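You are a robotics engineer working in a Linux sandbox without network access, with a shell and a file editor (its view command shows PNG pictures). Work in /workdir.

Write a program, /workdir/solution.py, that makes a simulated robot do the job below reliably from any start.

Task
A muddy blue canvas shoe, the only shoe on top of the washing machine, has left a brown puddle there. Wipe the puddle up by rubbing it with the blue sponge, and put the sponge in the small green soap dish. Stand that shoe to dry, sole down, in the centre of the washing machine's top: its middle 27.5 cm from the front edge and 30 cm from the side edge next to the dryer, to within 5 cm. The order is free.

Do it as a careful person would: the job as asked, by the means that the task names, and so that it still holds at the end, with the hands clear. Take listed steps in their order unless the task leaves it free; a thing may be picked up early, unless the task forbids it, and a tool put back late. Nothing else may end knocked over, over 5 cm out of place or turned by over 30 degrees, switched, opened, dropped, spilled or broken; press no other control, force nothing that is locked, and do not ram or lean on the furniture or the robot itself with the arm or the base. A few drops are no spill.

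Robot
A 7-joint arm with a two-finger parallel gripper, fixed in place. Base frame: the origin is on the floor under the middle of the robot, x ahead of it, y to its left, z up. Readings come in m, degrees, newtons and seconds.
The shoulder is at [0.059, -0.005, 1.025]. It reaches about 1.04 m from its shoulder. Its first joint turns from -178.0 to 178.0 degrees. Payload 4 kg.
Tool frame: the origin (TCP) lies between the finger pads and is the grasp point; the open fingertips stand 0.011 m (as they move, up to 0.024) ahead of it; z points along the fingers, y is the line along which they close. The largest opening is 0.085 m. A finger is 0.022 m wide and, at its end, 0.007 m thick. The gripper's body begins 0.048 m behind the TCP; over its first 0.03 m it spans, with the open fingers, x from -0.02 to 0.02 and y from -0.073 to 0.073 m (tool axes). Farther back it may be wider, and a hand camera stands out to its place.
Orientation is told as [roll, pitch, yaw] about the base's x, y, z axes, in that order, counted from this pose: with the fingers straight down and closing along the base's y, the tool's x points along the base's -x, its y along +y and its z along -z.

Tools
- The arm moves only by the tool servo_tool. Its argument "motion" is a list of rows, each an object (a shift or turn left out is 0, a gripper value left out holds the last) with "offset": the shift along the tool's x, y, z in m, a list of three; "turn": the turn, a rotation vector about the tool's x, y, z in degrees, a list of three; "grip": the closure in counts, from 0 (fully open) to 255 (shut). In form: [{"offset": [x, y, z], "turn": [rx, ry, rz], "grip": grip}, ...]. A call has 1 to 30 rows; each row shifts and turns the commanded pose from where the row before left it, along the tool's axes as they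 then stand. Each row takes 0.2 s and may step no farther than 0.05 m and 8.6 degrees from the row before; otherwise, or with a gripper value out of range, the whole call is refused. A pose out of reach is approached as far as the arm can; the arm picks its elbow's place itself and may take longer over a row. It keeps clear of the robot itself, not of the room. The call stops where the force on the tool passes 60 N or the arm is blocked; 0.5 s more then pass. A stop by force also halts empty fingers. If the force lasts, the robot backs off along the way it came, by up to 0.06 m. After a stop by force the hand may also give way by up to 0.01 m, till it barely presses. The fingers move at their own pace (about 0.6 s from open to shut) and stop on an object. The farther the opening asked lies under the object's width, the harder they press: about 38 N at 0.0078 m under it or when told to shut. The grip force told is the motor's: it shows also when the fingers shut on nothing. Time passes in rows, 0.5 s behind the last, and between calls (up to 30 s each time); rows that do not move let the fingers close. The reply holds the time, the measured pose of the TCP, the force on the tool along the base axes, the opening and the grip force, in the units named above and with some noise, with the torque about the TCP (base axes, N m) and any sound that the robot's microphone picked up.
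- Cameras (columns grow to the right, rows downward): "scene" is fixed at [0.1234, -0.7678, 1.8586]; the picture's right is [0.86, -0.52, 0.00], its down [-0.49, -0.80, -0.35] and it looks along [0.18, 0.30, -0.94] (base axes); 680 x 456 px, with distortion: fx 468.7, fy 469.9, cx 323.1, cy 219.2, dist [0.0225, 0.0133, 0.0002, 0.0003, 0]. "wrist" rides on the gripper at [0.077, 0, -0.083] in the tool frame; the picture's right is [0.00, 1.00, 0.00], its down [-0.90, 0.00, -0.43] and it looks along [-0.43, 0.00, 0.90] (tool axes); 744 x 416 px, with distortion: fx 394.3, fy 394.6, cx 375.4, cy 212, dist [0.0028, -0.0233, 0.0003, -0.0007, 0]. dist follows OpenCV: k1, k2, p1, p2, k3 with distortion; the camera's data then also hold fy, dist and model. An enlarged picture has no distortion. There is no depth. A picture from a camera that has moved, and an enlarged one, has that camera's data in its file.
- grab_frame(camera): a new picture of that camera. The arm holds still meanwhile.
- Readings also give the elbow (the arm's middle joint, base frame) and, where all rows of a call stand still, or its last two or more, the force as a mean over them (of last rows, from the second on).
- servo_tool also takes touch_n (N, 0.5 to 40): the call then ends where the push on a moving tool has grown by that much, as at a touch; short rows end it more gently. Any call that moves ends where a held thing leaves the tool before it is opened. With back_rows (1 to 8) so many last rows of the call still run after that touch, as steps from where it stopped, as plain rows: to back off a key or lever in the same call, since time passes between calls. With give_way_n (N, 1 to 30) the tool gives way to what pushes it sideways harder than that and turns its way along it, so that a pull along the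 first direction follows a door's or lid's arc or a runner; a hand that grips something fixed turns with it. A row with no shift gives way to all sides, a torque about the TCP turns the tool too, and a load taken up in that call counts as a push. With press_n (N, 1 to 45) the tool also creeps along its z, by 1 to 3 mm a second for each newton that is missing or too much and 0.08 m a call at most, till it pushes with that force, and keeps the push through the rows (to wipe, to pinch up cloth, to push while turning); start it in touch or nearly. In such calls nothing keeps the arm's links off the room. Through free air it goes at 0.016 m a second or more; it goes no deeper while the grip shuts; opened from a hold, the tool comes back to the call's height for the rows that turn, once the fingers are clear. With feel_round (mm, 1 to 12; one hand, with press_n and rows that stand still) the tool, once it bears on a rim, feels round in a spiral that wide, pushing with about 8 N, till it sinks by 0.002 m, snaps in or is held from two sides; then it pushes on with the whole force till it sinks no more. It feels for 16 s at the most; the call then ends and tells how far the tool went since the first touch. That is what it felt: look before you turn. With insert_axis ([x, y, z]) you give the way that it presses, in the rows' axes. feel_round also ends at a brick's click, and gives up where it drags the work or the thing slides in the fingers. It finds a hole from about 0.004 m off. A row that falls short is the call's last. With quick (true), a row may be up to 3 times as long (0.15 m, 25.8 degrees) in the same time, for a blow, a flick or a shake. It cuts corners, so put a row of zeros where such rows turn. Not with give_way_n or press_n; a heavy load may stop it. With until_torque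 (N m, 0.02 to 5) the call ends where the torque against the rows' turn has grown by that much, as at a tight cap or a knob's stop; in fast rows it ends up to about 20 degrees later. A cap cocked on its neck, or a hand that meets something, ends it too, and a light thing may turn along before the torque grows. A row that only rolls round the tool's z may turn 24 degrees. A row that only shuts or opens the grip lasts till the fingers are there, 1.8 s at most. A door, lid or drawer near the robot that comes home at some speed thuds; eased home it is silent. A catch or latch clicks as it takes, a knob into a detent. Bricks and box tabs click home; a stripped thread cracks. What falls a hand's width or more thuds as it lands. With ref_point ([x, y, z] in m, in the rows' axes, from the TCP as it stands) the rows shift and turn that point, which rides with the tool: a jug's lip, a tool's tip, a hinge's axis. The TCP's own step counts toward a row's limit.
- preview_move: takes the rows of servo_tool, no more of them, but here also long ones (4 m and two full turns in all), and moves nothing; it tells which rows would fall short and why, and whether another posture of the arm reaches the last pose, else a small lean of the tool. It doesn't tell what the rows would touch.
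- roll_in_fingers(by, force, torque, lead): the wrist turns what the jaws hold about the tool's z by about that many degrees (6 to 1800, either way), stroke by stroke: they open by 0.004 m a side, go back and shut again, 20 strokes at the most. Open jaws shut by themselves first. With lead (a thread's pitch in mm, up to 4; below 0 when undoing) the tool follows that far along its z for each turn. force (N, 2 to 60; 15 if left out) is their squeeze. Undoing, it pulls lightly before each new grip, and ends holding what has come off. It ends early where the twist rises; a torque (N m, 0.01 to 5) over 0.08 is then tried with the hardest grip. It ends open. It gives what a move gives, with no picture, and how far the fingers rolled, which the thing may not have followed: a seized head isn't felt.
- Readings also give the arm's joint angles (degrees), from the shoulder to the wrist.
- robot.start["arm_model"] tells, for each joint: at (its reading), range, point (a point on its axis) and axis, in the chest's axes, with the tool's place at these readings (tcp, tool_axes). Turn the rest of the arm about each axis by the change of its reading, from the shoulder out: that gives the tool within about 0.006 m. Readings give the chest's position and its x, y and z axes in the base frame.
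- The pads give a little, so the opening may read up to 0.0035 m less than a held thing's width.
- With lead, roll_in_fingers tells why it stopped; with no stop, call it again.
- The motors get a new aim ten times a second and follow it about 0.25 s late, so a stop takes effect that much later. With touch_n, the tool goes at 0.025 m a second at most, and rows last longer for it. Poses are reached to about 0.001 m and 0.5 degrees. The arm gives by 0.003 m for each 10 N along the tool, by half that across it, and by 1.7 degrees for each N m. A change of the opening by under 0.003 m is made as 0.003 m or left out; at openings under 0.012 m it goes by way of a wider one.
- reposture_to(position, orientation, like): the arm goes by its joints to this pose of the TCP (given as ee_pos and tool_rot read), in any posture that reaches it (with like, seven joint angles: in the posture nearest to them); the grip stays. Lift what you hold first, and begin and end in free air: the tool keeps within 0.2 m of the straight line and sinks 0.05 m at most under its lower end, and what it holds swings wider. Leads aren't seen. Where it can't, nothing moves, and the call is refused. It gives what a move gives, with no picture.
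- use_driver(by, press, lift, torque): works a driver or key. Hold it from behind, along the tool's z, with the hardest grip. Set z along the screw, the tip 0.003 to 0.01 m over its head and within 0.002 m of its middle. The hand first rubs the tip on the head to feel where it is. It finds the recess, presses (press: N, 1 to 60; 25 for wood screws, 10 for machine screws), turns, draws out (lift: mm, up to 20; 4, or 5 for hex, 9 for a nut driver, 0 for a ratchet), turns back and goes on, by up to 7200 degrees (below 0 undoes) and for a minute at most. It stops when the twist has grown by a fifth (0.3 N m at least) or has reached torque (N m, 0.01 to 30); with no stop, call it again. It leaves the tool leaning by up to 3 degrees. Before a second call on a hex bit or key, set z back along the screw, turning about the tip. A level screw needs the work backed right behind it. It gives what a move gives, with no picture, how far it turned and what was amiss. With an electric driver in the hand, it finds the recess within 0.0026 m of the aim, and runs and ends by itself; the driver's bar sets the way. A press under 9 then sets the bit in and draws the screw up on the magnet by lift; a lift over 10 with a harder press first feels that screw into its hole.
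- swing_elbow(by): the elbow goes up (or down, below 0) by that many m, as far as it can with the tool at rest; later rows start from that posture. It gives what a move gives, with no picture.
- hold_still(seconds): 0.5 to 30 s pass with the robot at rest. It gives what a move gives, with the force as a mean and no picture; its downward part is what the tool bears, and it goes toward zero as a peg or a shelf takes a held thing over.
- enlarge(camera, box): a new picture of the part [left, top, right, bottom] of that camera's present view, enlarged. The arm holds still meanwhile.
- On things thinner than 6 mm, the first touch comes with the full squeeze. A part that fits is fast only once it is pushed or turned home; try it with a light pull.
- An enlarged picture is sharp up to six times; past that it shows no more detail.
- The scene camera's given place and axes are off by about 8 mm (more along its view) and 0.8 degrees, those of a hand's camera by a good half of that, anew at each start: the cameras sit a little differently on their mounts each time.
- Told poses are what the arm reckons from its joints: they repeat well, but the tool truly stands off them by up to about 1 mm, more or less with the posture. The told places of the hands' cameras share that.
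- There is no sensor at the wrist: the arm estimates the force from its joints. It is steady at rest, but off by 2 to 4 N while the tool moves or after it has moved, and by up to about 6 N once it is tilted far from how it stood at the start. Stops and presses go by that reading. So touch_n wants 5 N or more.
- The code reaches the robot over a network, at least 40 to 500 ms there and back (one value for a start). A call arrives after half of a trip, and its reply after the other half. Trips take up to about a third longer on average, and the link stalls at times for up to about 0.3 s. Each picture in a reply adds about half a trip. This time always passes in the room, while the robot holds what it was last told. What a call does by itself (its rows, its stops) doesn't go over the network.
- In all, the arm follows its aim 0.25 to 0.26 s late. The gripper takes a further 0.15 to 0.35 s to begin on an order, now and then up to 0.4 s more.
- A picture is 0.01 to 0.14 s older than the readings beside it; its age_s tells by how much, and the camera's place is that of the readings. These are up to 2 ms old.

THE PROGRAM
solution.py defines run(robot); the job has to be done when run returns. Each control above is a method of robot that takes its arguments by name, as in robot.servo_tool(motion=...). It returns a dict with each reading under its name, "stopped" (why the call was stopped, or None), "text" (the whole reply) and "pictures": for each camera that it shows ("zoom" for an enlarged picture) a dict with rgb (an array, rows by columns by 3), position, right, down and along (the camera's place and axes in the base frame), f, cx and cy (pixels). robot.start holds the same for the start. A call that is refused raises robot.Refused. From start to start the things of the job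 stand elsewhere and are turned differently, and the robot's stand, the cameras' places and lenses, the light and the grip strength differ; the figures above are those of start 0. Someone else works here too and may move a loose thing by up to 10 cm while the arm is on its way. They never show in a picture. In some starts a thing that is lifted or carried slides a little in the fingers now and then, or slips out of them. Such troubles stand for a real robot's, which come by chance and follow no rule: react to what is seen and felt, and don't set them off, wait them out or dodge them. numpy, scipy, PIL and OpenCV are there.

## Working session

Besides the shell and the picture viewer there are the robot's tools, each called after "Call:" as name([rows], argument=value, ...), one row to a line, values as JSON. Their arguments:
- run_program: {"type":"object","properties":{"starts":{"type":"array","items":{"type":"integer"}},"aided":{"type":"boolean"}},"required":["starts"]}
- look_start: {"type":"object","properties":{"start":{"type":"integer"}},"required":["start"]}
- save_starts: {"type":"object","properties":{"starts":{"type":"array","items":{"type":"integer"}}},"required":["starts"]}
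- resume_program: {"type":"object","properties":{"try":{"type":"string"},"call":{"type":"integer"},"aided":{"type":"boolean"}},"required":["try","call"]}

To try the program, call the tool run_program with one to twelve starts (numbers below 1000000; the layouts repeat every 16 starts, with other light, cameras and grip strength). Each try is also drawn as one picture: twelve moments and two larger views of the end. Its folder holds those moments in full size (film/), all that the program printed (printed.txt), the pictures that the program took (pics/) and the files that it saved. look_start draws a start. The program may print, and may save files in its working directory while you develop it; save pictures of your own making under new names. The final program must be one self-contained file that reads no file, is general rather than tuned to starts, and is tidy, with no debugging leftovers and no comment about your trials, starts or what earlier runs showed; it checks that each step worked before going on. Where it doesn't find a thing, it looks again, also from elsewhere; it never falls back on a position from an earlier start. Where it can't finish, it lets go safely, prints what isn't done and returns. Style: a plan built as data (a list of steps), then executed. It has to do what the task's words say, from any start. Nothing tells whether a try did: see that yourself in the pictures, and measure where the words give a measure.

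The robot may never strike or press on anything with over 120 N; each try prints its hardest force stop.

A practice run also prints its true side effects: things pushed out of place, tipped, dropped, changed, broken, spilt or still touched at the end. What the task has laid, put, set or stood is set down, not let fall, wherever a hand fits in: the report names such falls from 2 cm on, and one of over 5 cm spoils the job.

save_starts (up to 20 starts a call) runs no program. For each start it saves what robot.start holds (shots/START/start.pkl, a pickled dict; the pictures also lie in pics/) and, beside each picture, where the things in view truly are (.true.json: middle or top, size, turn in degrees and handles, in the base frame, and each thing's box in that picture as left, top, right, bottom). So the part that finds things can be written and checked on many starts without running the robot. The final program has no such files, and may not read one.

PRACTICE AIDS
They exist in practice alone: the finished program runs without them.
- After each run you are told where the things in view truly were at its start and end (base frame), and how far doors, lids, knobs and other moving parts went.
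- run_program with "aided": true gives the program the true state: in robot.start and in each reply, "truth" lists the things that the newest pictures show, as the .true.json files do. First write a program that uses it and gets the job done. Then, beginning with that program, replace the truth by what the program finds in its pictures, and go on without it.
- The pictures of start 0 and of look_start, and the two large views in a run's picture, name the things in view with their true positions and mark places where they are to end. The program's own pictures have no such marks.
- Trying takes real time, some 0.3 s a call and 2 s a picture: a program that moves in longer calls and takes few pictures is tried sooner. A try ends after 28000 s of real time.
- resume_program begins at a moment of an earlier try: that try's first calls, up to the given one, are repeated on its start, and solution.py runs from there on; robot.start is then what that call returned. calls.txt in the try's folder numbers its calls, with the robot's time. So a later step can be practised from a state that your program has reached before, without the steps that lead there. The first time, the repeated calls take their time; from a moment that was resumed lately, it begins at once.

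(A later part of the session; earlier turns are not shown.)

Call:
run_program(starts=[5008,5009,5010,5011,5012,5013,5014,5015])

```text
start 5008: the program ran to its end; ended at 167 s after 75 calls; force stops 0; side effects: none; picture: runs/023_start5008/film.png
truly, at the start (base frame, m): blue sponge middle [0.262, -0.714, 0.865]; soap dish middle [0.526, -0.597, 0.86], turned 108.0 degrees; canvas shoe middle [0.128, -0.735, 0.897], turned 135.0 degrees; washer top top [0.35, -0.661, 0.85], turned -135.0 degrees; washer program dial middle [0.149, -0.453, 0.776], turned to -0.0 degrees (shut 0.0, open 315.0); washer power button middle [0.045, -0.568, 0.76], slid to -0.0 (shut 0.0, open 0.002)
truly, at the end (base frame, m): blue sponge middle [0.525, -0.595, 0.869]; soap dish middle [0.526, -0.596, 0.86], turned 108.0 degrees; canvas shoe middle [0.349, -0.659, 0.897], turned 133.0 degrees; washer program dial middle [0.149, -0.453, 0.776], turned to -0.0 degrees (shut 0.0, open 315.0); washer soap drawer middle [0.341, -0.39, 0.77], slid to 0.0 (shut 0.0, open 0.2); stain remover middle [0.436, -0.756, 1.385], turned -135.0 degrees; stain remover middle [0.491, -0.698, 1.385], turned -134.0 degrees
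truly, parts that move: washer program dial turns from 0 (shut) to 315 (open) degrees: -0 at the start, -0 to -0 on the way, -0 at the end; washer power button slides from 0 (shut) to 2 (open) mm: -0 at the start, -0 to -0 on the way, -0 at the end; washer soap drawer slides from 0 (shut) to 200 (open) mm: 0 at the start, 0 to 0 on the way, 0 at the end; washer start button slides from 0 (shut) to 2 (open) mm: -0 at the start, -0 to -0 on the way, -0 at the end; dryer water tank slides from 0 (shut) to 200 (open) mm: 0 at the start, 0 to 0 on the way, 0 at the end
done

start 5009: the program ran to its end; ended at 353 s after 292 calls; force stops 0; side effects: shoe tipped; picture: runs/023_start5009/film.png
truly, at the start (base frame, m): blue sponge middle [0.262, -0.643, 0.865]; soap dish middle [0.51, -0.426, 0.86], turned -173.0 degrees; canvas shoe middle [0.128, -0.665, 0.897], turned 135.0 degrees; washer top top [0.35, -0.59, 0.85], turned -135.0 degrees; washer soap drawer middle [0.341, -0.319, 0.77], slid to 0.0 (shut 0.0, open 0.2); laundry door middle [0.426, 0.123, 1.051], slid to 0.89 (shut 0.0, open 0.895); washer program dial middle [0.149, -0.382, 0.776], turned to -0.0 degrees (shut 0.0, open 315.0)
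truly, at the end (base frame, m): blue sponge middle [0.508, -0.426, 0.869]; soap dish middle [0.51, -0.426, 0.86], turned -173.0 degrees; canvas shoe middle [0.303, -0.583, 0.885], turned 115.0 degrees; washer top top [0.35, -0.59, 0.85], turned -135.0 degrees; washer soap drawer middle [0.341, -0.319, 0.77], slid to 0.0 (shut 0.0, open 0.2); washer program dial middle [0.149, -0.382, 0.776], turned to -0.0 degrees (shut 0.0, open 315.0); stain remover middle [0.491, -0.628, 1.385], turned -134.0 degrees; wool wash middle [0.562, -0.573, 1.395], turned -134.0 degrees; stain remover middle [0.436, -0.685, 1.385], turned -135.0 degrees
truly, parts that move: washer soap drawer slides from 0 (shut) to 200 (open) mm: 0 at the start, 0 to 0 on the way, 0 at the end; laundry door slides from 0 (shut) to 895 (open) mm: 890 at the start, 890 to 890 on the way, 890 at the end; washer program dial turns from 0 (shut) to 315 (open) degrees: -0 at the start, -0 to -0 on the way, -0 at the end; dryer water tank slides from 0 (shut) to 200 (open) mm: 0 at the start, 0 to 0 on the way, 0 at the end
stand the shoe in the centre: the arm was stopped: stopped in row 17: the held thing left the tool; the commanded pose is now the measured one
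stand the shoe in the centre: not found: shoe
find the sponge, the dish and the shoe: not found: shoe
find the sponge, the dish and the shoe: not found: shoe
find the sponge, the dish and the shoe: not found: shoe
find the sponge, the dish and the shoe: not found: shoe
find the sponge, the dish and the shoe: not found: shoe
find the sponge, the dish and the shoe: not found: shoe
find the sponge, the dish and the shoe: not found: shoe
find the sponge, the dish and the shoe: not found: shoe
find the sponge, the dish and the shoe: not found: shoe
find the sponge, the dish and the shoe: not found: shoe
find the sponge, the dish and the shoe: not found: shoe
find the sponge, the dish and the shoe: not found: shoe
draw back and look the work over: not found: shoe
draw back and look the work over: not found: shoe
draw back and look the work over: not found: shoe
draw back and look the work over: not found: shoe
not done: stand the shoe in the centre; draw back and look the work over

start 5010: the program ran to its end; ended at 166 s after 76 calls; force stops 0; side effects: none; picture: runs/023_start5010/film.png
truly, at the start (base frame, m): blue sponge middle [0.262, -0.643, 0.865]; soap dish middle [0.511, -0.541, 0.86], turned 29.0 degrees; canvas shoe middle [0.11, -0.674, 0.897], turned 152.0 degrees; washer top top [0.35, -0.59, 0.85], turned -135.0 degrees; washer soap drawer middle [0.341, -0.319, 0.77], slid to 0.0 (shut 0.0, open 0.2); washer program dial middle [0.149, -0.382, 0.776], turned to -0.0 degrees (shut 0.0, open 315.0)
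truly, at the end (base frame, m): blue sponge middle [0.509, -0.541, 0.869]; soap dish middle [0.51, -0.541, 0.86], turned 29.0 degrees; canvas shoe middle [0.347, -0.591, 0.897], turned 149.0 degrees; washer program dial middle [0.149, -0.382, 0.776], turned to -0.0 degrees (shut 0.0, open 315.0); washer soap drawer middle [0.341, -0.319, 0.77], slid to 0.0 (shut 0.0, open 0.2)
truly, parts that move: washer soap drawer slides from 0 (shut) to 200 (open) mm: 0 at the start, 0 to 0 on the way, 0 at the end; washer program dial turns from 0 (shut) to 315 (open) degrees: -0 at the start, -0 to -0 on the way, -0 at the end; dryer water tank slides from 0 (shut) to 200 (open) mm: 0 at the start, 0 to 0 on the way, 0 at the end
done

start 5011: the program ran to its end; ended at 159 s after 76 calls; force stops 0; side effects: none; picture: runs/023_start5011/film.png
truly, at the start (base frame, m): blue sponge middle [0.226, -0.679, 0.865]; soap dish middle [0.461, -0.629, 0.86], turned 13.0 degrees; canvas shoe middle [0.092, -0.7, 0.897], turned 135.0 degrees; washer top top [0.315, -0.626, 0.85], turned -135.0 degrees; washer program dial middle [0.114, -0.418, 0.776], turned to -0.0 degrees (shut 0.0, open 315.0); washer power button middle [0.01, -0.533, 0.76], slid to -0.0 (shut 0.0, open 0.002); washer start button middle [-0.065, -0.607, 0.76], slid to -0.0 (shut 0.0, open 0.002)
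truly, at the end (base frame, m): blue sponge middle [0.46, -0.629, 0.869]; soap dish middle [0.461, -0.629, 0.86], turned 13.0 degrees; canvas shoe middle [0.314, -0.63, 0.897], turned 132.0 degrees; washer program dial middle [0.114, -0.418, 0.776], turned to -0.0 degrees (shut 0.0, open 315.0); washer soap drawer middle [0.306, -0.355, 0.77], slid to 0.0 (shut 0.0, open 0.2); stain remover middle [0.401, -0.72, 1.385], turned -135.0 degrees; stain remover middle [0.456, -0.663, 1.385], turned -134.0 degrees; spray starch middle [0.352, -0.779, 1.393], turned -131.0 degrees; laundry pod middle [0.315, -0.843, 0.862], turned -48.0 degrees
truly, parts that move: washer program dial turns from 0 (shut) to 315 (open) degrees: -0 at the start, -0 to -0 on the way, -0 at the end; washer power button slides from 0 (shut) to 2 (open) mm: -0 at the start, -0 to -0 on the way, -0 at the end; washer start button slides from 0 (shut) to 2 (open) mm: -0 at the start, -0 to -0 on the way, -0 at the end; washer soap drawer slides from 0 (shut) to 200 (open) mm: 0 at the start, 0 to 0 on the way, 0 at the end; dryer water tank slides from 0 (shut) to 200 (open) mm: 0 at the start, 0 to 0 on the way, 0 at the end
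done

start 5012: the program ran to its end; ended at 165 s after 76 calls; force stops 0; side effects: none; picture: runs/023_start5012/film.png
truly, at the start (base frame, m): blue sponge middle [0.262, -0.714, 0.865]; soap dish middle [0.55, -0.562, 0.86], turned -155.0 degrees; canvas shoe middle [0.128, -0.735, 0.897], turned 135.0 degrees; washer top top [0.35, -0.661, 0.85], turned -135.0 degrees; laundry door middle [0.426, 0.052, 1.051], slid to 0.89 (shut 0.0, open 0.895); washer soap drawer middle [0.341, -0.39, 0.77], slid to 0.0 (shut 0.0, open 0.2)
truly, at the end (base frame, m): blue sponge middle [0.547, -0.563, 0.869]; soap dish middle [0.548, -0.563, 0.86], turned -154.0 degrees; canvas shoe middle [0.355, -0.657, 0.897], turned 133.0 degrees; washer program dial middle [0.149, -0.453, 0.776], turned to -0.0 degrees (shut 0.0, open 315.0); washer soap drawer middle [0.341, -0.39, 0.77], slid to 0.0 (shut 0.0, open 0.2); stain remover middle [0.436, -0.756, 1.385], turned -135.0 degrees; stain remover middle [0.491, -0.698, 1.385], turned -134.0 degrees
truly, parts that move: laundry door slides from 0 (shut) to 895 (open) mm: 890 at the start, 890 to 890 on the way, 890 at the end; washer soap drawer slides from 0 (shut) to 200 (open) mm: 0 at the start, 0 to 0 on the way, 0 at the end; washer program dial turns from 0 (shut) to 315 (open) degrees: -0 at the start, -0 to -0 on the way, -0 at the end; dryer water tank slides from 0 (shut) to 200 (open) mm: 0 at the start, 0 to 0 on the way, 0 at the end
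done

start 5013: the program ran to its end; ended at 171 s after 82 calls; force stops 0; side effects: none; picture: runs/023_start5013/film.png
truly, at the start (base frame, m): blue sponge middle [0.191, -0.643, 0.865]; soap dish middle [0.324, -0.508, 0.86], turned -8.0 degrees; canvas shoe middle [0.057, -0.665, 0.897], turned 135.0 degrees; washer top top [0.279, -0.59, 0.85], turned -135.0 degrees; washer soap drawer middle [0.271, -0.319, 0.77], slid to 0.0 (shut 0.0, open 0.2); washer program dial middle [0.078, -0.382, 0.776], turned to -0.0 degrees (shut 0.0, open 315.0); stain remover middle [0.42, -0.628, 1.385], turned -134.0 degrees; laundry pod middle [0.28, -0.808, 0.862], turned -48.0 degrees
truly, at the end (base frame, m): blue sponge middle [0.321, -0.507, 0.869]; soap dish middle [0.323, -0.507, 0.86], turned -8.0 degrees; canvas shoe middle [0.276, -0.596, 0.897], turned 167.0 degrees; washer program dial middle [0.078, -0.382, 0.776], turned to -0.0 degrees (shut 0.0, open 315.0); washer soap drawer middle [0.271, -0.319, 0.77], slid to 0.0 (shut 0.0, open 0.2); stain remover middle [0.365, -0.685, 1.385], turned -135.0 degrees; stain remover middle [0.42, -0.628, 1.385], turned -134.0 degrees
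truly, parts that move: washer soap drawer slides from 0 (shut) to 200 (open) mm: 0 at the start, 0 to 0 on the way, 0 at the end; washer program dial turns from 0 (shut) to 315 (open) degrees: -0 at the start, -0 to -0 on the way, -0 at the end
done

start 5014: the program ran to its end; ended at 162 s after 75 calls; force stops 0; side effects: none; picture: runs/023_start5014/film.png
truly, at the start (base frame, m): blue sponge middle [0.262, -0.714, 0.865]; soap dish middle [0.398, -0.578, 0.86], turned 101.0 degrees; canvas shoe middle [0.127, -0.735, 0.897], turned 135.0 degrees; washer top top [0.35, -0.661, 0.85], turned -135.0 degrees; washer soap drawer middle [0.341, -0.39, 0.77], slid to 0.0 (shut 0.0, open 0.2); washer program dial middle [0.149, -0.453, 0.776], turned to -0.0 degrees (shut 0.0, open 315.0); laundry door middle [0.426, 0.052, 1.051], slid to 0.89 (shut 0.0, open 0.895)
truly, at the end (base frame, m): blue sponge middle [0.396, -0.575, 0.869]; soap dish middle [0.398, -0.577, 0.86], turned 101.0 degrees; canvas shoe middle [0.339, -0.664, 0.897], turned 133.0 degrees; washer program dial middle [0.149, -0.453, 0.776], turned to -0.0 degrees (shut 0.0, open 315.0); washer soap drawer middle [0.341, -0.39, 0.77], slid to 0.0 (shut 0.0, open 0.2); stain remover middle [0.436, -0.756, 1.385], turned -135.0 degrees; stain remover middle [0.491, -0.699, 1.385], turned -134.0 degrees
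truly, parts that move: washer soap drawer slides from 0 (shut) to 200 (open) mm: 0 at the start, 0 to 0 on the way, 0 at the end; washer program dial turns from 0 (shut) to 315 (open) degrees: -0 at the start, -0 to -0 on the way, -0 at the end; laundry door slides from 0 (shut) to 895 (open) mm: 890 at the start, 890 to 890 on the way, 890 at the end; dryer water tank slides from 0 (shut) to 200 (open) mm: 0 at the start, 0 to 0 on the way, 0 at the end
done

start 5015: the program ran to its end; ended at 162 s after 82 calls; force stops 0; side effects: none; picture: runs/023_start5015/film.png
truly, at the start (base frame, m): blue sponge middle [0.227, -0.679, 0.865]; soap dish middle [0.54, -0.54, 0.86], turned 119.0 degrees; canvas shoe middle [0.128, -0.737, 0.897], turned -54.0 degrees; washer top top [0.315, -0.626, 0.85], turned -135.0 degrees; washer program dial middle [0.114, -0.418, 0.776], turned to -0.0 degrees (shut 0.0, open 315.0); washer power button middle [0.01, -0.533, 0.76], slid to -0.0 (shut 0.0, open 0.002); washer start button middle [-0.064, -0.607, 0.76], slid to -0.0 (shut 0.0, open 0.002); washer soap drawer middle [0.306, -0.355, 0.77], slid to 0.0 (shut 0.0, open 0.2)
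truly, at the end (base frame, m): blue sponge middle [0.539, -0.538, 0.869]; soap dish middle [0.54, -0.54, 0.86], turned 119.0 degrees; canvas shoe middle [0.31, -0.63, 0.897], turned -56.0 degrees; washer program dial middle [0.114, -0.418, 0.776], turned to -0.0 degrees (shut 0.0, open 315.0); washer soap drawer middle [0.306, -0.355, 0.77], slid to 0.0 (shut 0.0, open 0.2); stain remover middle [0.401, -0.72, 1.385], turned -135.0 degrees; stain remover middle [0.456, -0.663, 1.385], turned -134.0 degrees
truly, parts that move: washer program dial turns from 0 (shut) to 315 (open) degrees: -0 at the start, -0 to -0 on the way, -0 at the end; washer power button slides from 0 (shut) to 2 (open) mm: -0 at the start, -0 to -0 on the way, -0 at the end; washer start button slides from 0 (shut) to 2 (open) mm: -0 at the start, -0 to -0 on the way, -0 at the end; washer soap drawer slides from 0 (shut) to 200 (open) mm: 0 at the start, 0 to 0 on the way, 0 at the end; dryer water tank slides from 0 (shut) to 200 (open) mm: 0 at the start, 0 to 0 on the way, 0 at the end
done
```

```bash
cd /workdir && ls runs | tail -20 && ls runs/023_start5009 runs/023_start5009/film runs/023_start5009/pics && cat runs/023_start5009/printed.txt && cat runs/023_start5009/calls.txt
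```

```text
021_start402
021_start403
021_start404
021_start405
021_start406
021_start407
021_start408
021_start410
021_start411
022_start131
022_start132
022_start137
023_start5008
023_start5009
023_start5010
023_start5011
023_start5012
023_start5013
023_start5014
023_start5015
runs/023_start5009:
calls.txt
film
film.png
pics
printed.txt
solution.py

runs/023_start5009/film:
00_0s.png
01_92s.png
02_169s.png
03_211s.png
04_232s.png
05_253s.png
06_274s.png
07_291s.png
08_309s.png
09_326s.png
10_342s.png
11_353s.png

runs/023_start5009/pics:
000_scene.json
000_scene.png
000_wrist.json
000_wrist.png
001_scene.json
001_scene.png
009_wrist.json
009_wrist.png
012_wrist.json
012_wrist.png
015_wrist.json
015_wrist.png
017_wrist.json
017_wrist.png
021_wrist.json
021_wrist.png
023_wrist.json
023_wrist.png
026_wrist.json
026_wrist.png
029_wrist.json
029_wrist.png
032_wrist.json
032_wrist.png
033_wrist.json
033_wrist.png
057_wrist.json
057_wrist.png
059_wrist.json
059_wrist.png
062_wrist.json
062_wrist.png
063_wrist.json
063_wrist.png
067_wrist.json
067_wrist.png
068_wrist.json
068_wrist.png
074_wrist.json
074_wrist.png
077_wrist.json
077_wrist.png
080_wrist.json
080_wrist.png
082_wrist.json
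082_wrist.png
090_wrist.json
090_wrist.png
091_scene.json
091_scene.png
093_wrist.json
093_wrist.png
094_scene.json
094_scene.png
096_wrist.json
096_wrist.png
097_scene.json
097_scene.png
099_wrist.json
099_wrist.png
100_scene.json
100_scene.png
102_wrist.json
102_wrist.png
103_scene.json
103_scene.png
105_wrist.json
105_wrist.png
106_scene.json
106_scene.png
108_wrist.json
108_wrist.png
109_scene.json
109_scene.png
111_wrist.json
111_wrist.png
112_scene.json
112_scene.png
114_wrist.json
114_wrist.png
115_scene.json
115_scene.png
117_wrist.json
117_wrist.png
118_scene.json
118_scene.png
120_wrist.json
120_wrist.png
121_scene.json
121_scene.png
123_wrist.json
123_wrist.png
124_scene.json
124_scene.png
126_wrist.json
126_wrist.png
127_scene.json
127_scene.png
129_wrist.json
129_wrist.png
130_scene.json
130_scene.png
132_wrist.json
132_wrist.png
133_scene.json
133_scene.png
135_wrist.json
135_wrist.png
136_scene.json
136_scene.png
138_wrist.json
138_wrist.png
139_scene.json
139_scene.png
141_wrist.json
141_wrist.png
142_scene.json
142_scene.png
144_wrist.json
144_wrist.png
145_scene.json
145_scene.png
147_wrist.json
147_wrist.png
148_scene.json
148_scene.png
150_wrist.json
150_wrist.png
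151_scene.json
151_scene.png
153_wrist.json
153_wrist.png
154_scene.json
154_scene.png
156_wrist.json
156_wrist.png
157_scene.json
157_scene.png
159_wrist.json
159_wrist.png
160_scene.json
160_scene.png
162_wrist.json
162_wrist.png
163_scene.json
163_scene.png
165_wrist.json
165_wrist.png
166_scene.json
166_scene.png
168_wrist.json
168_wrist.png
169_scene.json
169_scene.png
171_wrist.json
171_wrist.png
172_scene.json
172_scene.png
174_wrist.json
174_wrist.png
175_scene.json
175_scene.png
177_wrist.json
177_wrist.png
178_scene.json
178_scene.png
180_wrist.json
180_wrist.png
181_scene.json
181_scene.png
183_wrist.json
183_wrist.png
184_scene.json
184_scene.png
186_wrist.json
186_wrist.png
187_scene.json
187_scene.png
189_wrist.json
189_wrist.png
190_scene.json
190_scene.png
192_wrist.json
192_wrist.png
193_scene.json
193_scene.png
195_wrist.json
195_wrist.png
196_scene.json
196_scene.png
198_wrist.json
198_wrist.png
199_scene.json
199_scene.png
201_wrist.json
201_wrist.png
202_scene.json
202_scene.png
204_wrist.json
204_wrist.png
205_scene.json
205_scene.png
207_wrist.json
207_wrist.png
208_scene.json
208_scene.png
210_wrist.json
210_wrist.png
211_scene.json
211_scene.png
213_wrist.json
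213_wrist.png
214_scene.json
214_scene.png
216_wrist.json
216_wrist.png
217_scene.json
217_scene.png
219_wrist.json
219_wrist.png
220_scene.json
220_scene.png
222_wrist.json
222_wrist.png
223_scene.json
223_scene.png
225_wrist.json
225_wrist.png
226_scene.json
226_scene.png
228_wrist.json
228_wrist.png
229_scene.json
229_scene.png
231_wrist.json
231_wrist.png
232_scene.json
232_scene.png
234_wrist.json
234_wrist.png
235_scene.json
235_scene.png
237_wrist.json
237_wrist.png
238_scene.json
238_scene.png
240_wrist.json
240_wrist.png
241_scene.json
241_scene.png
243_wrist.json
243_wrist.png
244_scene.json
244_scene.png
246_wrist.json
246_wrist.png
249_wrist.json
249_wrist.png
251_wrist.json
251_wrist.png
252_scene.json
252_scene.png
254_wrist.json
254_wrist.png
255_scene.json
255_scene.png
257_wrist.json
257_wrist.png
258_scene.json
258_scene.png
260_wrist.json
260_wrist.png
261_scene.json
261_scene.png
263_wrist.json
263_wrist.png
266_wrist.json
266_wrist.png
268_wrist.json
268_wrist.png
269_scene.json
269_scene.png
271_wrist.json
271_wrist.png
272_scene.json
272_scene.png
274_wrist.json
274_wrist.png
275_scene.json
275_scene.png
277_wrist.json
277_wrist.png
278_scene.json
278_scene.png
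280_wrist.json
280_wrist.png
283_wrist.json
283_wrist.png
285_wrist.json
285_wrist.png
286_scene.json
286_scene.png
288_wrist.json
288_wrist.png
289_scene.json
289_scene.png
291_wrist.json
291_wrist.png
292_scene.json
292_scene.png
294_wrist.json
294_wrist.png
295_scene.json
295_scene.png
297_wrist.json
297_wrist.png
300_wrist.json
300_wrist.png
302_wrist.json
302_wrist.png
303_scene.json
303_scene.png
305_wrist.json
305_wrist.png
306_scene.json
306_scene.png
308_wrist.json
308_wrist.png
309_scene.json
309_scene.png
311_wrist.json
311_wrist.png
312_scene.json
312_scene.png
314_wrist.json
314_wrist.png
stand the shoe in the centre: the arm was stopped: stopped in row 17: the held thing left the tool; the commanded pose is now the measured one
stand the shoe in the centre: not found: shoe
find the sponge, the dish and the shoe: not found: shoe
find the sponge, the dish and the shoe: not found: shoe
find the sponge, the dish and the shoe: not found: shoe
find the sponge, the dish and the shoe: not found: shoe
find the sponge, the dish and the shoe: not found: shoe
find the sponge, the dish and the shoe: not found: shoe
find the sponge, the dish and the shoe: not found: shoe
find the sponge, the dish and the shoe: not found: shoe
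find the sponge, the dish and the shoe: not found: shoe
find the sponge, the dish and the shoe: not found: shoe
find the sponge, the dish and the shoe: not found: shoe
find the sponge, the dish and the shoe: not found: shoe
draw back and look the work over: not found: shoe
draw back and look the work over: not found: shoe
draw back and look the work over: not found: shoe
draw back and look the work over: not found: shoe
not done: stand the shoe in the centre; draw back and look the work over
1 0.1 s grab_frame
2 1.5 s servo_tool
3 6.3 s servo_tool
4 11.1 s servo_tool
5 11.9 s servo_tool
6 13.0 s hold_still
7 13.1 s grab_frame
8 14.8 s servo_tool
9 15.9 s hold_still
10 16.0 s grab_frame
11 17.2 s servo_tool
12 17.3 s grab_frame
13 19.2 s servo_tool
14 19.3 s grab_frame
15 21.6 s servo_tool
16 22.8 s servo_tool
17 22.9 s grab_frame
18 26.0 s servo_tool
19 26.1 s grab_frame
20 29.1 s servo_tool
21 29.2 s grab_frame
22 30.7 s servo_tool
23 32.1 s servo_tool
24 32.2 s grab_frame
25 34.9 s servo_tool
26 35.0 s grab_frame
27 35.3 s grab_frame
28 36.6 s servo_tool
29 38.0 s servo_tool
30 44.2 s servo_tool
31 50.4 s servo_tool
32 56.5 s servo_tool
33 62.5 s servo_tool
34 68.5 s servo_tool
35 74.5 s servo_tool
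36 80.5 s servo_tool
37 86.5 s servo_tool
38 92.5 s servo_tool
39 98.5 s servo_tool
40 99.7 s servo_tool
41 99.8 s grab_frame
42 102.8 s servo_tool
43 102.9 s grab_frame
44 105.8 s servo_tool
45 105.9 s grab_frame
46 106.2 s grab_frame
47 110.2 s servo_tool
48 114.0 s servo_tool
49 114.1 s grab_frame
50 114.4 s grab_frame
51 115.4 s servo_tool
52 117.4 s servo_tool
53 118.8 s servo_tool
54 121.4 s servo_tool
55 121.5 s grab_frame
56 125.8 s servo_tool
57 127.0 s servo_tool
58 127.1 s grab_frame
59 130.5 s servo_tool
60 130.7 s grab_frame
61 134.0 s servo_tool
62 134.1 s grab_frame
63 136.0 s servo_tool
64 137.6 s servo_tool
65 142.0 s servo_tool
66 144.4 s servo_tool
67 147.4 s servo_tool
68 147.5 s grab_frame
69 147.8 s grab_frame
70 150.0 s servo_tool
71 150.1 s grab_frame
72 150.5 s grab_frame
73 152.2 s servo_tool
74 152.3 s grab_frame
75 152.7 s grab_frame
76 154.6 s servo_tool
77 154.7 s grab_frame
78 155.1 s grab_frame
79 157.9 s servo_tool
80 158.0 s grab_frame
81 158.3 s grab_frame
82 160.3 s servo_tool
83 160.4 s grab_frame
84 160.8 s grab_frame
85 162.7 s servo_tool
86 162.8 s grab_frame
87 163.2 s grab_frame
88 165.2 s servo_tool
89 165.3 s grab_frame
90 165.7 s grab_frame
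91 168.4 s servo_tool
92 168.5 s grab_frame
93 168.9 s grab_frame
94 171.0 s servo_tool
95 171.1 s grab_frame
96 171.5 s grab_frame
97 173.3 s servo_tool
98 173.4 s grab_frame
99 173.8 s grab_frame
100 175.7 s servo_tool
101 175.8 s grab_frame
102 176.2 s grab_frame
103 179.0 s servo_tool
104 179.1 s grab_frame
105 179.4 s grab_frame
106 181.4 s servo_tool
107 181.5 s grab_frame
108 181.9 s grab_frame
109 183.6 s servo_tool
110 183.7 s grab_frame
111 184.1 s grab_frame
112 186.1 s servo_tool
113 186.2 s grab_frame
114 186.6 s grab_frame
115 189.4 s servo_tool
116 189.5 s grab_frame
117 189.8 s grab_frame
118 191.8 s servo_tool
119 191.9 s grab_frame
120 192.3 s grab_frame
121 194.2 s servo_tool
122 194.3 s grab_frame
123 194.6 s grab_frame
124 196.6 s servo_tool
125 196.7 s grab_frame
126 197.1 s grab_frame
127 199.8 s servo_tool
128 200.0 s grab_frame
129 200.3 s grab_frame
130 202.3 s servo_tool
131 202.4 s grab_frame
132 202.7 s grab_frame
133 204.5 s servo_tool
134 204.6 s grab_frame
135 204.9 s grab_frame
136 207.1 s servo_tool
137 207.2 s grab_frame
138 207.6 s grab_frame
139 210.4 s servo_tool
140 210.5 s grab_frame
141 210.9 s grab_frame
142 212.9 s servo_tool
143 213.1 s grab_frame
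144 213.4 s grab_frame
145 215.3 s servo_tool
146 215.4 s grab_frame
147 215.8 s grab_frame
148 217.9 s servo_tool
149 218.0 s grab_frame
150 218.4 s grab_frame
151 221.2 s servo_tool
152 221.3 s grab_frame
153 221.7 s grab_frame
154 223.8 s servo_tool
155 223.9 s grab_frame
156 224.3 s grab_frame
157 226.1 s servo_tool
158 226.2 s grab_frame
159 226.5 s grab_frame
160 228.5 s servo_tool
161 228.6 s grab_frame
162 228.9 s grab_frame
163 231.7 s servo_tool
164 231.8 s grab_frame
165 232.2 s grab_frame
166 234.3 s servo_tool
167 234.4 s grab_frame
168 234.8 s grab_frame
169 236.5 s servo_tool
170 236.6 s grab_frame
171 236.9 s grab_frame
172 239.1 s servo_tool
173 239.2 s grab_frame
174 239.6 s grab_frame
175 242.3 s servo_tool
176 242.4 s grab_frame
177 242.8 s grab_frame
178 244.9 s servo_tool
179 245.0 s grab_frame
180 245.5 s grab_frame
181 247.2 s servo_tool
182 247.3 s grab_frame
183 247.7 s grab_frame
184 249.7 s servo_tool
185 249.8 s grab_frame
186 250.1 s grab_frame
187 252.9 s servo_tool
188 253.0 s grab_frame
189 253.4 s grab_frame
190 255.3 s servo_tool
191 255.4 s grab_frame
192 255.8 s grab_frame
193 257.7 s servo_tool
194 257.8 s grab_frame
195 258.1 s grab_frame
196 260.1 s servo_tool
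197 260.2 s grab_frame
198 260.6 s grab_frame
199 263.3 s servo_tool
200 263.4 s grab_frame
201 263.8 s grab_frame
202 265.9 s servo_tool
203 266.0 s grab_frame
204 266.4 s grab_frame
205 268.2 s servo_tool
206 268.3 s grab_frame
207 268.6 s grab_frame
208 270.6 s servo_tool
209 270.7 s grab_frame
210 271.1 s grab_frame
211 273.9 s servo_tool
212 274.0 s grab_frame
213 274.3 s grab_frame
214 276.4 s servo_tool
215 276.5 s grab_frame
216 276.9 s grab_frame
217 278.7 s servo_tool
218 278.8 s grab_frame
219 279.1 s grab_frame
220 281.8 s servo_tool
221 281.9 s grab_frame
222 282.3 s grab_frame
223 285.8 s servo_tool
224 285.9 s grab_frame
225 288.0 s servo_tool
226 288.8 s servo_tool
227 288.9 s grab_frame
228 290.8 s servo_tool
229 290.9 s grab_frame
230 291.3 s grab_frame
231 293.0 s servo_tool
232 293.1 s grab_frame
233 293.5 s grab_frame
234 295.4 s servo_tool
235 295.5 s grab_frame
236 295.8 s grab_frame
237 298.6 s servo_tool
238 298.7 s grab_frame
239 299.1 s grab_frame
240 302.6 s servo_tool
241 302.7 s grab_frame
242 305.5 s servo_tool
243 306.3 s servo_tool
244 306.4 s grab_frame
245 308.4 s servo_tool
246 308.5 s grab_frame
247 308.8 s grab_frame
248 310.6 s servo_tool
249 310.7 s grab_frame
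250 311.1 s grab_frame
251 312.8 s servo_tool
252 312.9 s grab_frame
253 313.3 s grab_frame
254 315.4 s servo_tool
255 315.5 s grab_frame
256 315.9 s grab_frame
257 319.4 s servo_tool
258 319.5 s grab_frame
259 322.3 s servo_tool
260 323.2 s servo_tool
261 323.3 s grab_frame
262 325.1 s servo_tool
263 325.3 s grab_frame
264 325.6 s grab_frame
265 327.4 s servo_tool
266 327.6 s grab_frame
267 327.9 s grab_frame
268 329.7 s servo_tool
269 329.8 s grab_frame
270 330.2 s grab_frame
271 332.2 s servo_tool
272 332.3 s grab_frame
273 332.7 s grab_frame
274 336.2 s servo_tool
275 336.3 s grab_frame
276 339.1 s servo_tool
277 340.0 s servo_tool
278 340.1 s grab_frame
279 342.0 s servo_tool
280 342.1 s grab_frame
281 342.4 s grab_frame
282 344.2 s servo_tool
283 344.3 s grab_frame
284 344.7 s grab_frame
285 346.6 s servo_tool
286 346.7 s grab_frame
287 347.1 s grab_frame
288 349.0 s servo_tool
289 349.1 s grab_frame
290 349.7 s grab_frame
291 353.2 s servo_tool
292 353.3 s grab_frame
```

```bash
cd /workdir && cat src/a_head.py src/e_arm.py
```

```text
"""Wipe the puddle off the washer, put the sponge in its dish and stand the shoe in the centre.

The work is done in the washer's frame: the origin is the centre of its top, x runs along the
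front edge toward the dryer, y toward the back wall and z up.  Lengths are in m, angles in
degrees.  A thing's pose is (x, y, yaw).  The hand's pose is (x, y, z, heading, tilt, lean): the
tool's x points along the heading, the fingers tilt toward it, and the hand leans sideways.
"""
from collections import Counter
from dataclasses import dataclass
from functools import lru_cache
from itertools import product
from typing import Callable

import cv2
import numpy as np
from scipy.spatial import cKDTree
from scipy.spatial.transform import Rotation

# The furniture.
TOP_HEIGHT = 0.85
TOP_WIDTH, TOP_DEPTH = 0.60, 0.55
SHELF_FRONT, SHELF_UNDERSIDE = 0.075, 0.41

# The job.
SHOE_GOAL = np.array([TOP_WIDTH / 2 - 0.30, 0.275 - TOP_DEPTH / 2])
SHOE_TOLERANCE = 0.05
CELL = 0.002

FINGERS_DOWN = np.diag([1.0, -1.0, -1.0])
FULL_OPENING = 0.085


class Trouble(Exception):
    """A step did not work out; it may be tried again."""


# ------------------------------------------------------------------------------------ geometry

def about_z(angle):
    c, s = np.cos(np.radians(angle)), np.sin(np.radians(angle))
    return np.array([[c, -s, 0.0], [s, c, 0.0], [0.0, 0.0, 1.0]])


def wrap(angle, period=360.0):
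    return (angle + period / 2) % period - period / 2


def direction(vector):
    return np.degrees(np.arctan2(vector[1], vector[0]))


def placed(points, pose):
    """Points of a thing that stands at pose."""
    return points @ about_z(pose[2]).T + [pose[0], pose[1], 0.0]


def unplaced(points, pose):
    """Points as seen from a thing that stands at pose."""
    return (points - np.array([pose[0], pose[1], 0.0])) @ about_z(pose[2])


def hand_axes(hand):
    """The tool's axes, as columns, at a hand pose."""
    slant = Rotation.from_euler("XY", [hand[5], hand[4]], degrees=True).as_matrix()
    return about_z(hand[3]) @ FINGERS_DOWN @ slant


def in_room(points, hand):
    """Points that ride with the tool, given in its axes."""
    return points @ hand_axes(hand).T + hand[:3]


def in_hand(points, hand):
    return (points - hand[:3]) @ hand_axes(hand)


def raised(hand, by):
    return hand + [0, 0, by, 0, 0, 0]


def drawn_back(hand, by):
    return np.r_[hand[:3] - by * hand_axes(hand)[:, 2], hand[3:]]


def climb(merit, start, steps, halvings):
    """Compass search for the nearest maximum of merit."""
    best, steps = np.array(start, float), np.array(steps, float)
    top = merit(best)
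    for _ in range(halvings):
        for _ in range(30):
            before = top
            for move in np.vstack([np.diag(steps), -np.diag(steps)]):
                value = merit(best + move)
                if value > top:
                    best, top = best + move, value
            if top == before:
                break
        steps /= 2
    return best, top


def rounded_ring(length, width, radius, z):
    """The outline of a level rectangle with round corners."""
    points = []
    for quarter, (sx, sy) in enumerate([(1, 1), (-1, 1), (-1, -1), (1, -1)]):
        for angle in np.radians(90 * quarter + np.linspace(0, 90, 5)):
            points.append([sx * (length / 2 - radius) + radius * np.cos(angle),
                           sy * (width / 2 - radius) + radius * np.sin(angle), z])
    return np.array(points)


def skin(rings, spacing=0.005):
    """Points spread over the surface between successive rings."""
    points = []
    for first, second in zip(rings, rings[1:]):
        layers = int(np.linalg.norm(second - first, axis=1).max() / spacing) + 2
        for ring in np.linspace(first, second, layers):
            for a, b in zip(ring, np.roll(ring, 1, axis=0)):
                points.append(np.linspace(a, b, int(np.linalg.norm(b - a) / spacing) + 2))
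    points = np.vstack(points)
    return points[np.unique(np.round(points / spacing), axis=0, return_index=True)[1]]


def shortfall(gap, wanted):
    return max(wanted - gap, 0.0) / wanted


def nearest(tree, points, limit):
    """The distance, up to limit, between these points and those of the tree."""
    return min(tree.query(points, distance_upper_bound=limit)[0].min(initial=limit), limit)


# ----------------------------------------------------------------------------------------- arm

class Arm:
    """The robot, moved and read in the washer's frame."""

    def __init__(self, robot):
        self.robot, self.reading = robot, robot.start
        self.washer = np.zeros(3)
        self.camera_shift = np.zeros(3)
        model = robot.start["arm_model"]
        chain = np.array([model["point"][i] for i in (1, 3, 5)] + [model["tcp"]])
        self.upper_arm, self.forearm, self.hand_length = np.linalg.norm(np.diff(chain, axis=0), axis=1)
        self.shoulder_in_base = chain[0] + robot.start["chest position"]

    def from_base(self, point):
        return unplaced(np.asarray(point) - [0, 0, TOP_HEIGHT], self.washer)

    @property
    def opening(self):
        return round(min(max(self.reading["gripper_width"], 0.0), FULL_OPENING), 3)

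    @property
    def hand(self):
        turned = Rotation.from_euler("xyz", self.reading["tool_rot"], degrees=True).as_matrix()
        level = about_z(-self.washer[2]) @ turned @ about_z(180)
        heading, lean, dip = Rotation.from_matrix(level).as_euler("ZXY", degrees=True)
        position = self.from_base(self.reading["ee_pos"])
        return np.r_[position, self.unwound(heading, position), -dip, lean]

    def grips(self):
        return self.opening > 0.025 and self.reading["finger_force"] > 1

    def bearing(self, position):
        return direction(position[:2] - self.from_base(self.shoulder_in_base)[:2])

    def unwound(self, heading, position):
        """The heading within half a turn of the arm's own, where the last joint has its range."""
        return self.bearing(position) + wrap(heading - self.bearing(position))

    def strain(self, hand):
        """0 where the arm holds this pose with ease and clear of the shelf; else 1 and more is bad."""
        fingers = hand_axes(hand)[:, 2]
        span = hand[:3] - self.hand_length * fingers - self.from_base(self.shoulder_in_base)
        distance, level = np.linalg.norm(span), np.hypot(span[0], span[1])
        cosine = (distance ** 2 + self.forearm ** 2 - self.upper_arm ** 2) / (2 * distance * self.forearm)
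        forearm_slope = np.arctan2(span[2], level) - np.arccos(np.clip(cosine, -1, 1))
        wrist_bend = np.degrees(forearm_slope - np.arctan2(fingers[2], fingers[:2] @ span[:2] / level))
        body = in_room(HAND_BODY, hand)
        shelf = np.hypot(np.maximum(SHELF_FRONT - body[:, 1], 0),
                         np.maximum(SHELF_UNDERSIDE - body[:, 2], 0)).min()
        excesses = [(distance - (self.upper_arm + self.forearm - 0.022)) / 0.012,
                    (0.30 - distance) / 0.03, (18 - wrist_bend) / 10, (0.035 - shelf) / 0.02]
        return sum(max(excess, 0.0) for excess in excesses)

    def call(self, tool, **arguments):
        reply = getattr(self.robot, tool)(**arguments)
        if "ee_pos" in reply:
            self.reading = reply
        return reply

    def follow(self, waypoints, step=0.035, start=None, **options):
        """Go through hand poses, easing in and out of each; returns why it stopped early, or None."""
        poses = [self.hand if start is None else start]
        for target in waypoints:
            way = target - poses[-1]
            size = max(np.linalg.norm(way[:3]) / step, np.linalg.norm(way[3:]) / min(200 * step, 6.0))
            shares = np.linspace(0, 1, int(1.34 * size) + 2)[1:]
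            poses.extend(poses[-1] + np.outer((shares + shares ** 2 * (3 - 2 * shares) * 2) / 3, way))
        rows = []
        for before, after in zip(poses, poses[1:]):
            axes = hand_axes(before)
            turn = Rotation.from_matrix(axes.T @ hand_axes(after)).as_rotvec(degrees=True)
            rows.append({"offset": ((after[:3] - before[:3]) @ axes).tolist(), "turn": turn.tolist()})
        for part in np.array_split(np.arange(len(rows)), (len(rows) + 29) // 30):
            stopped = self.call("servo_tool", motion=[rows[i] for i in part], **options)["stopped"]
            if stopped:
                return stopped
            if np.linalg.norm(self.hand[:3] - poses[part[-1] + 1][:3]) > 0.012:
                return "it fell short of its aim"
        return None

    def go(self, waypoints, step=0.035):
        """Go through hand poses in free air and make sure of the arrival."""
        stopped = self.follow(waypoints, step)
        if stopped:
            raise Trouble(f"the arm was stopped: {stopped}")

    def turn_to(self, lookout):
        """Go there upright and tilt only then, which keeps the wrist well away from the shoulder."""
        self.go([np.r_[lookout[:4], 0.0, 0.0], lookout])

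    def open_to(self, opening):
        self.call("servo_tool", motion=[{"grip": round(255 * (1 - opening / FULL_OPENING))}])

    def picture(self, camera):
        return self.call("grab_frame", camera=camera)["pictures"][camera]

    def wrist_view(self, picture, hiding=()):
        """The view of a wrist picture just taken, without the fingers and the pieces in hiding."""
        hand = self.hand
        view = View(picture, self.washer, hand_axes(hand) @ self.camera_shift)
        view.hide([in_room(piece, hand) for piece in finger_pieces(self.opening, 0.002) + list(hiding)])
        return view.classify(view.on_top())


class Load:
    """A thing in the fingers, from where it was (pose, height z) while the hand was at hand."""

    def __init__(self, shape, hand, pose, z):
        level = np.r_[hand[:5], 0.0]
        self.shape, self.tilt, self.yaw = shape, hand[4], pose[2] - hand[3]
        self.base = in_hand(np.array([pose[0], pose[1], z]), level)
        self.cloud = in_hand(placed(shape.cloud, pose) + [0, 0, z], level)
        self.pieces = [in_hand(piece, level) for piece in shape.at(pose, z)]

    def hand_for(self, place, z, heading, dip=0.0, lean=0.0):
        """The hand pose that has the load over place with its lowest point at z."""
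        hand = np.array([0.0, 0.0, 0.0, heading, self.tilt + dip, lean])
        hand[:2] = place[:2] - in_room(self.base, hand)[:2]
        hand[2] = z - in_room(self.cloud, hand)[:, 2].min()
        return hand

    def pose_at(self, hand):
        """The load's pose and the height of its base."""
        x, y, z = in_room(self.base, hand)
        return np.array([x, y, hand[3] + self.yaw]), z
```

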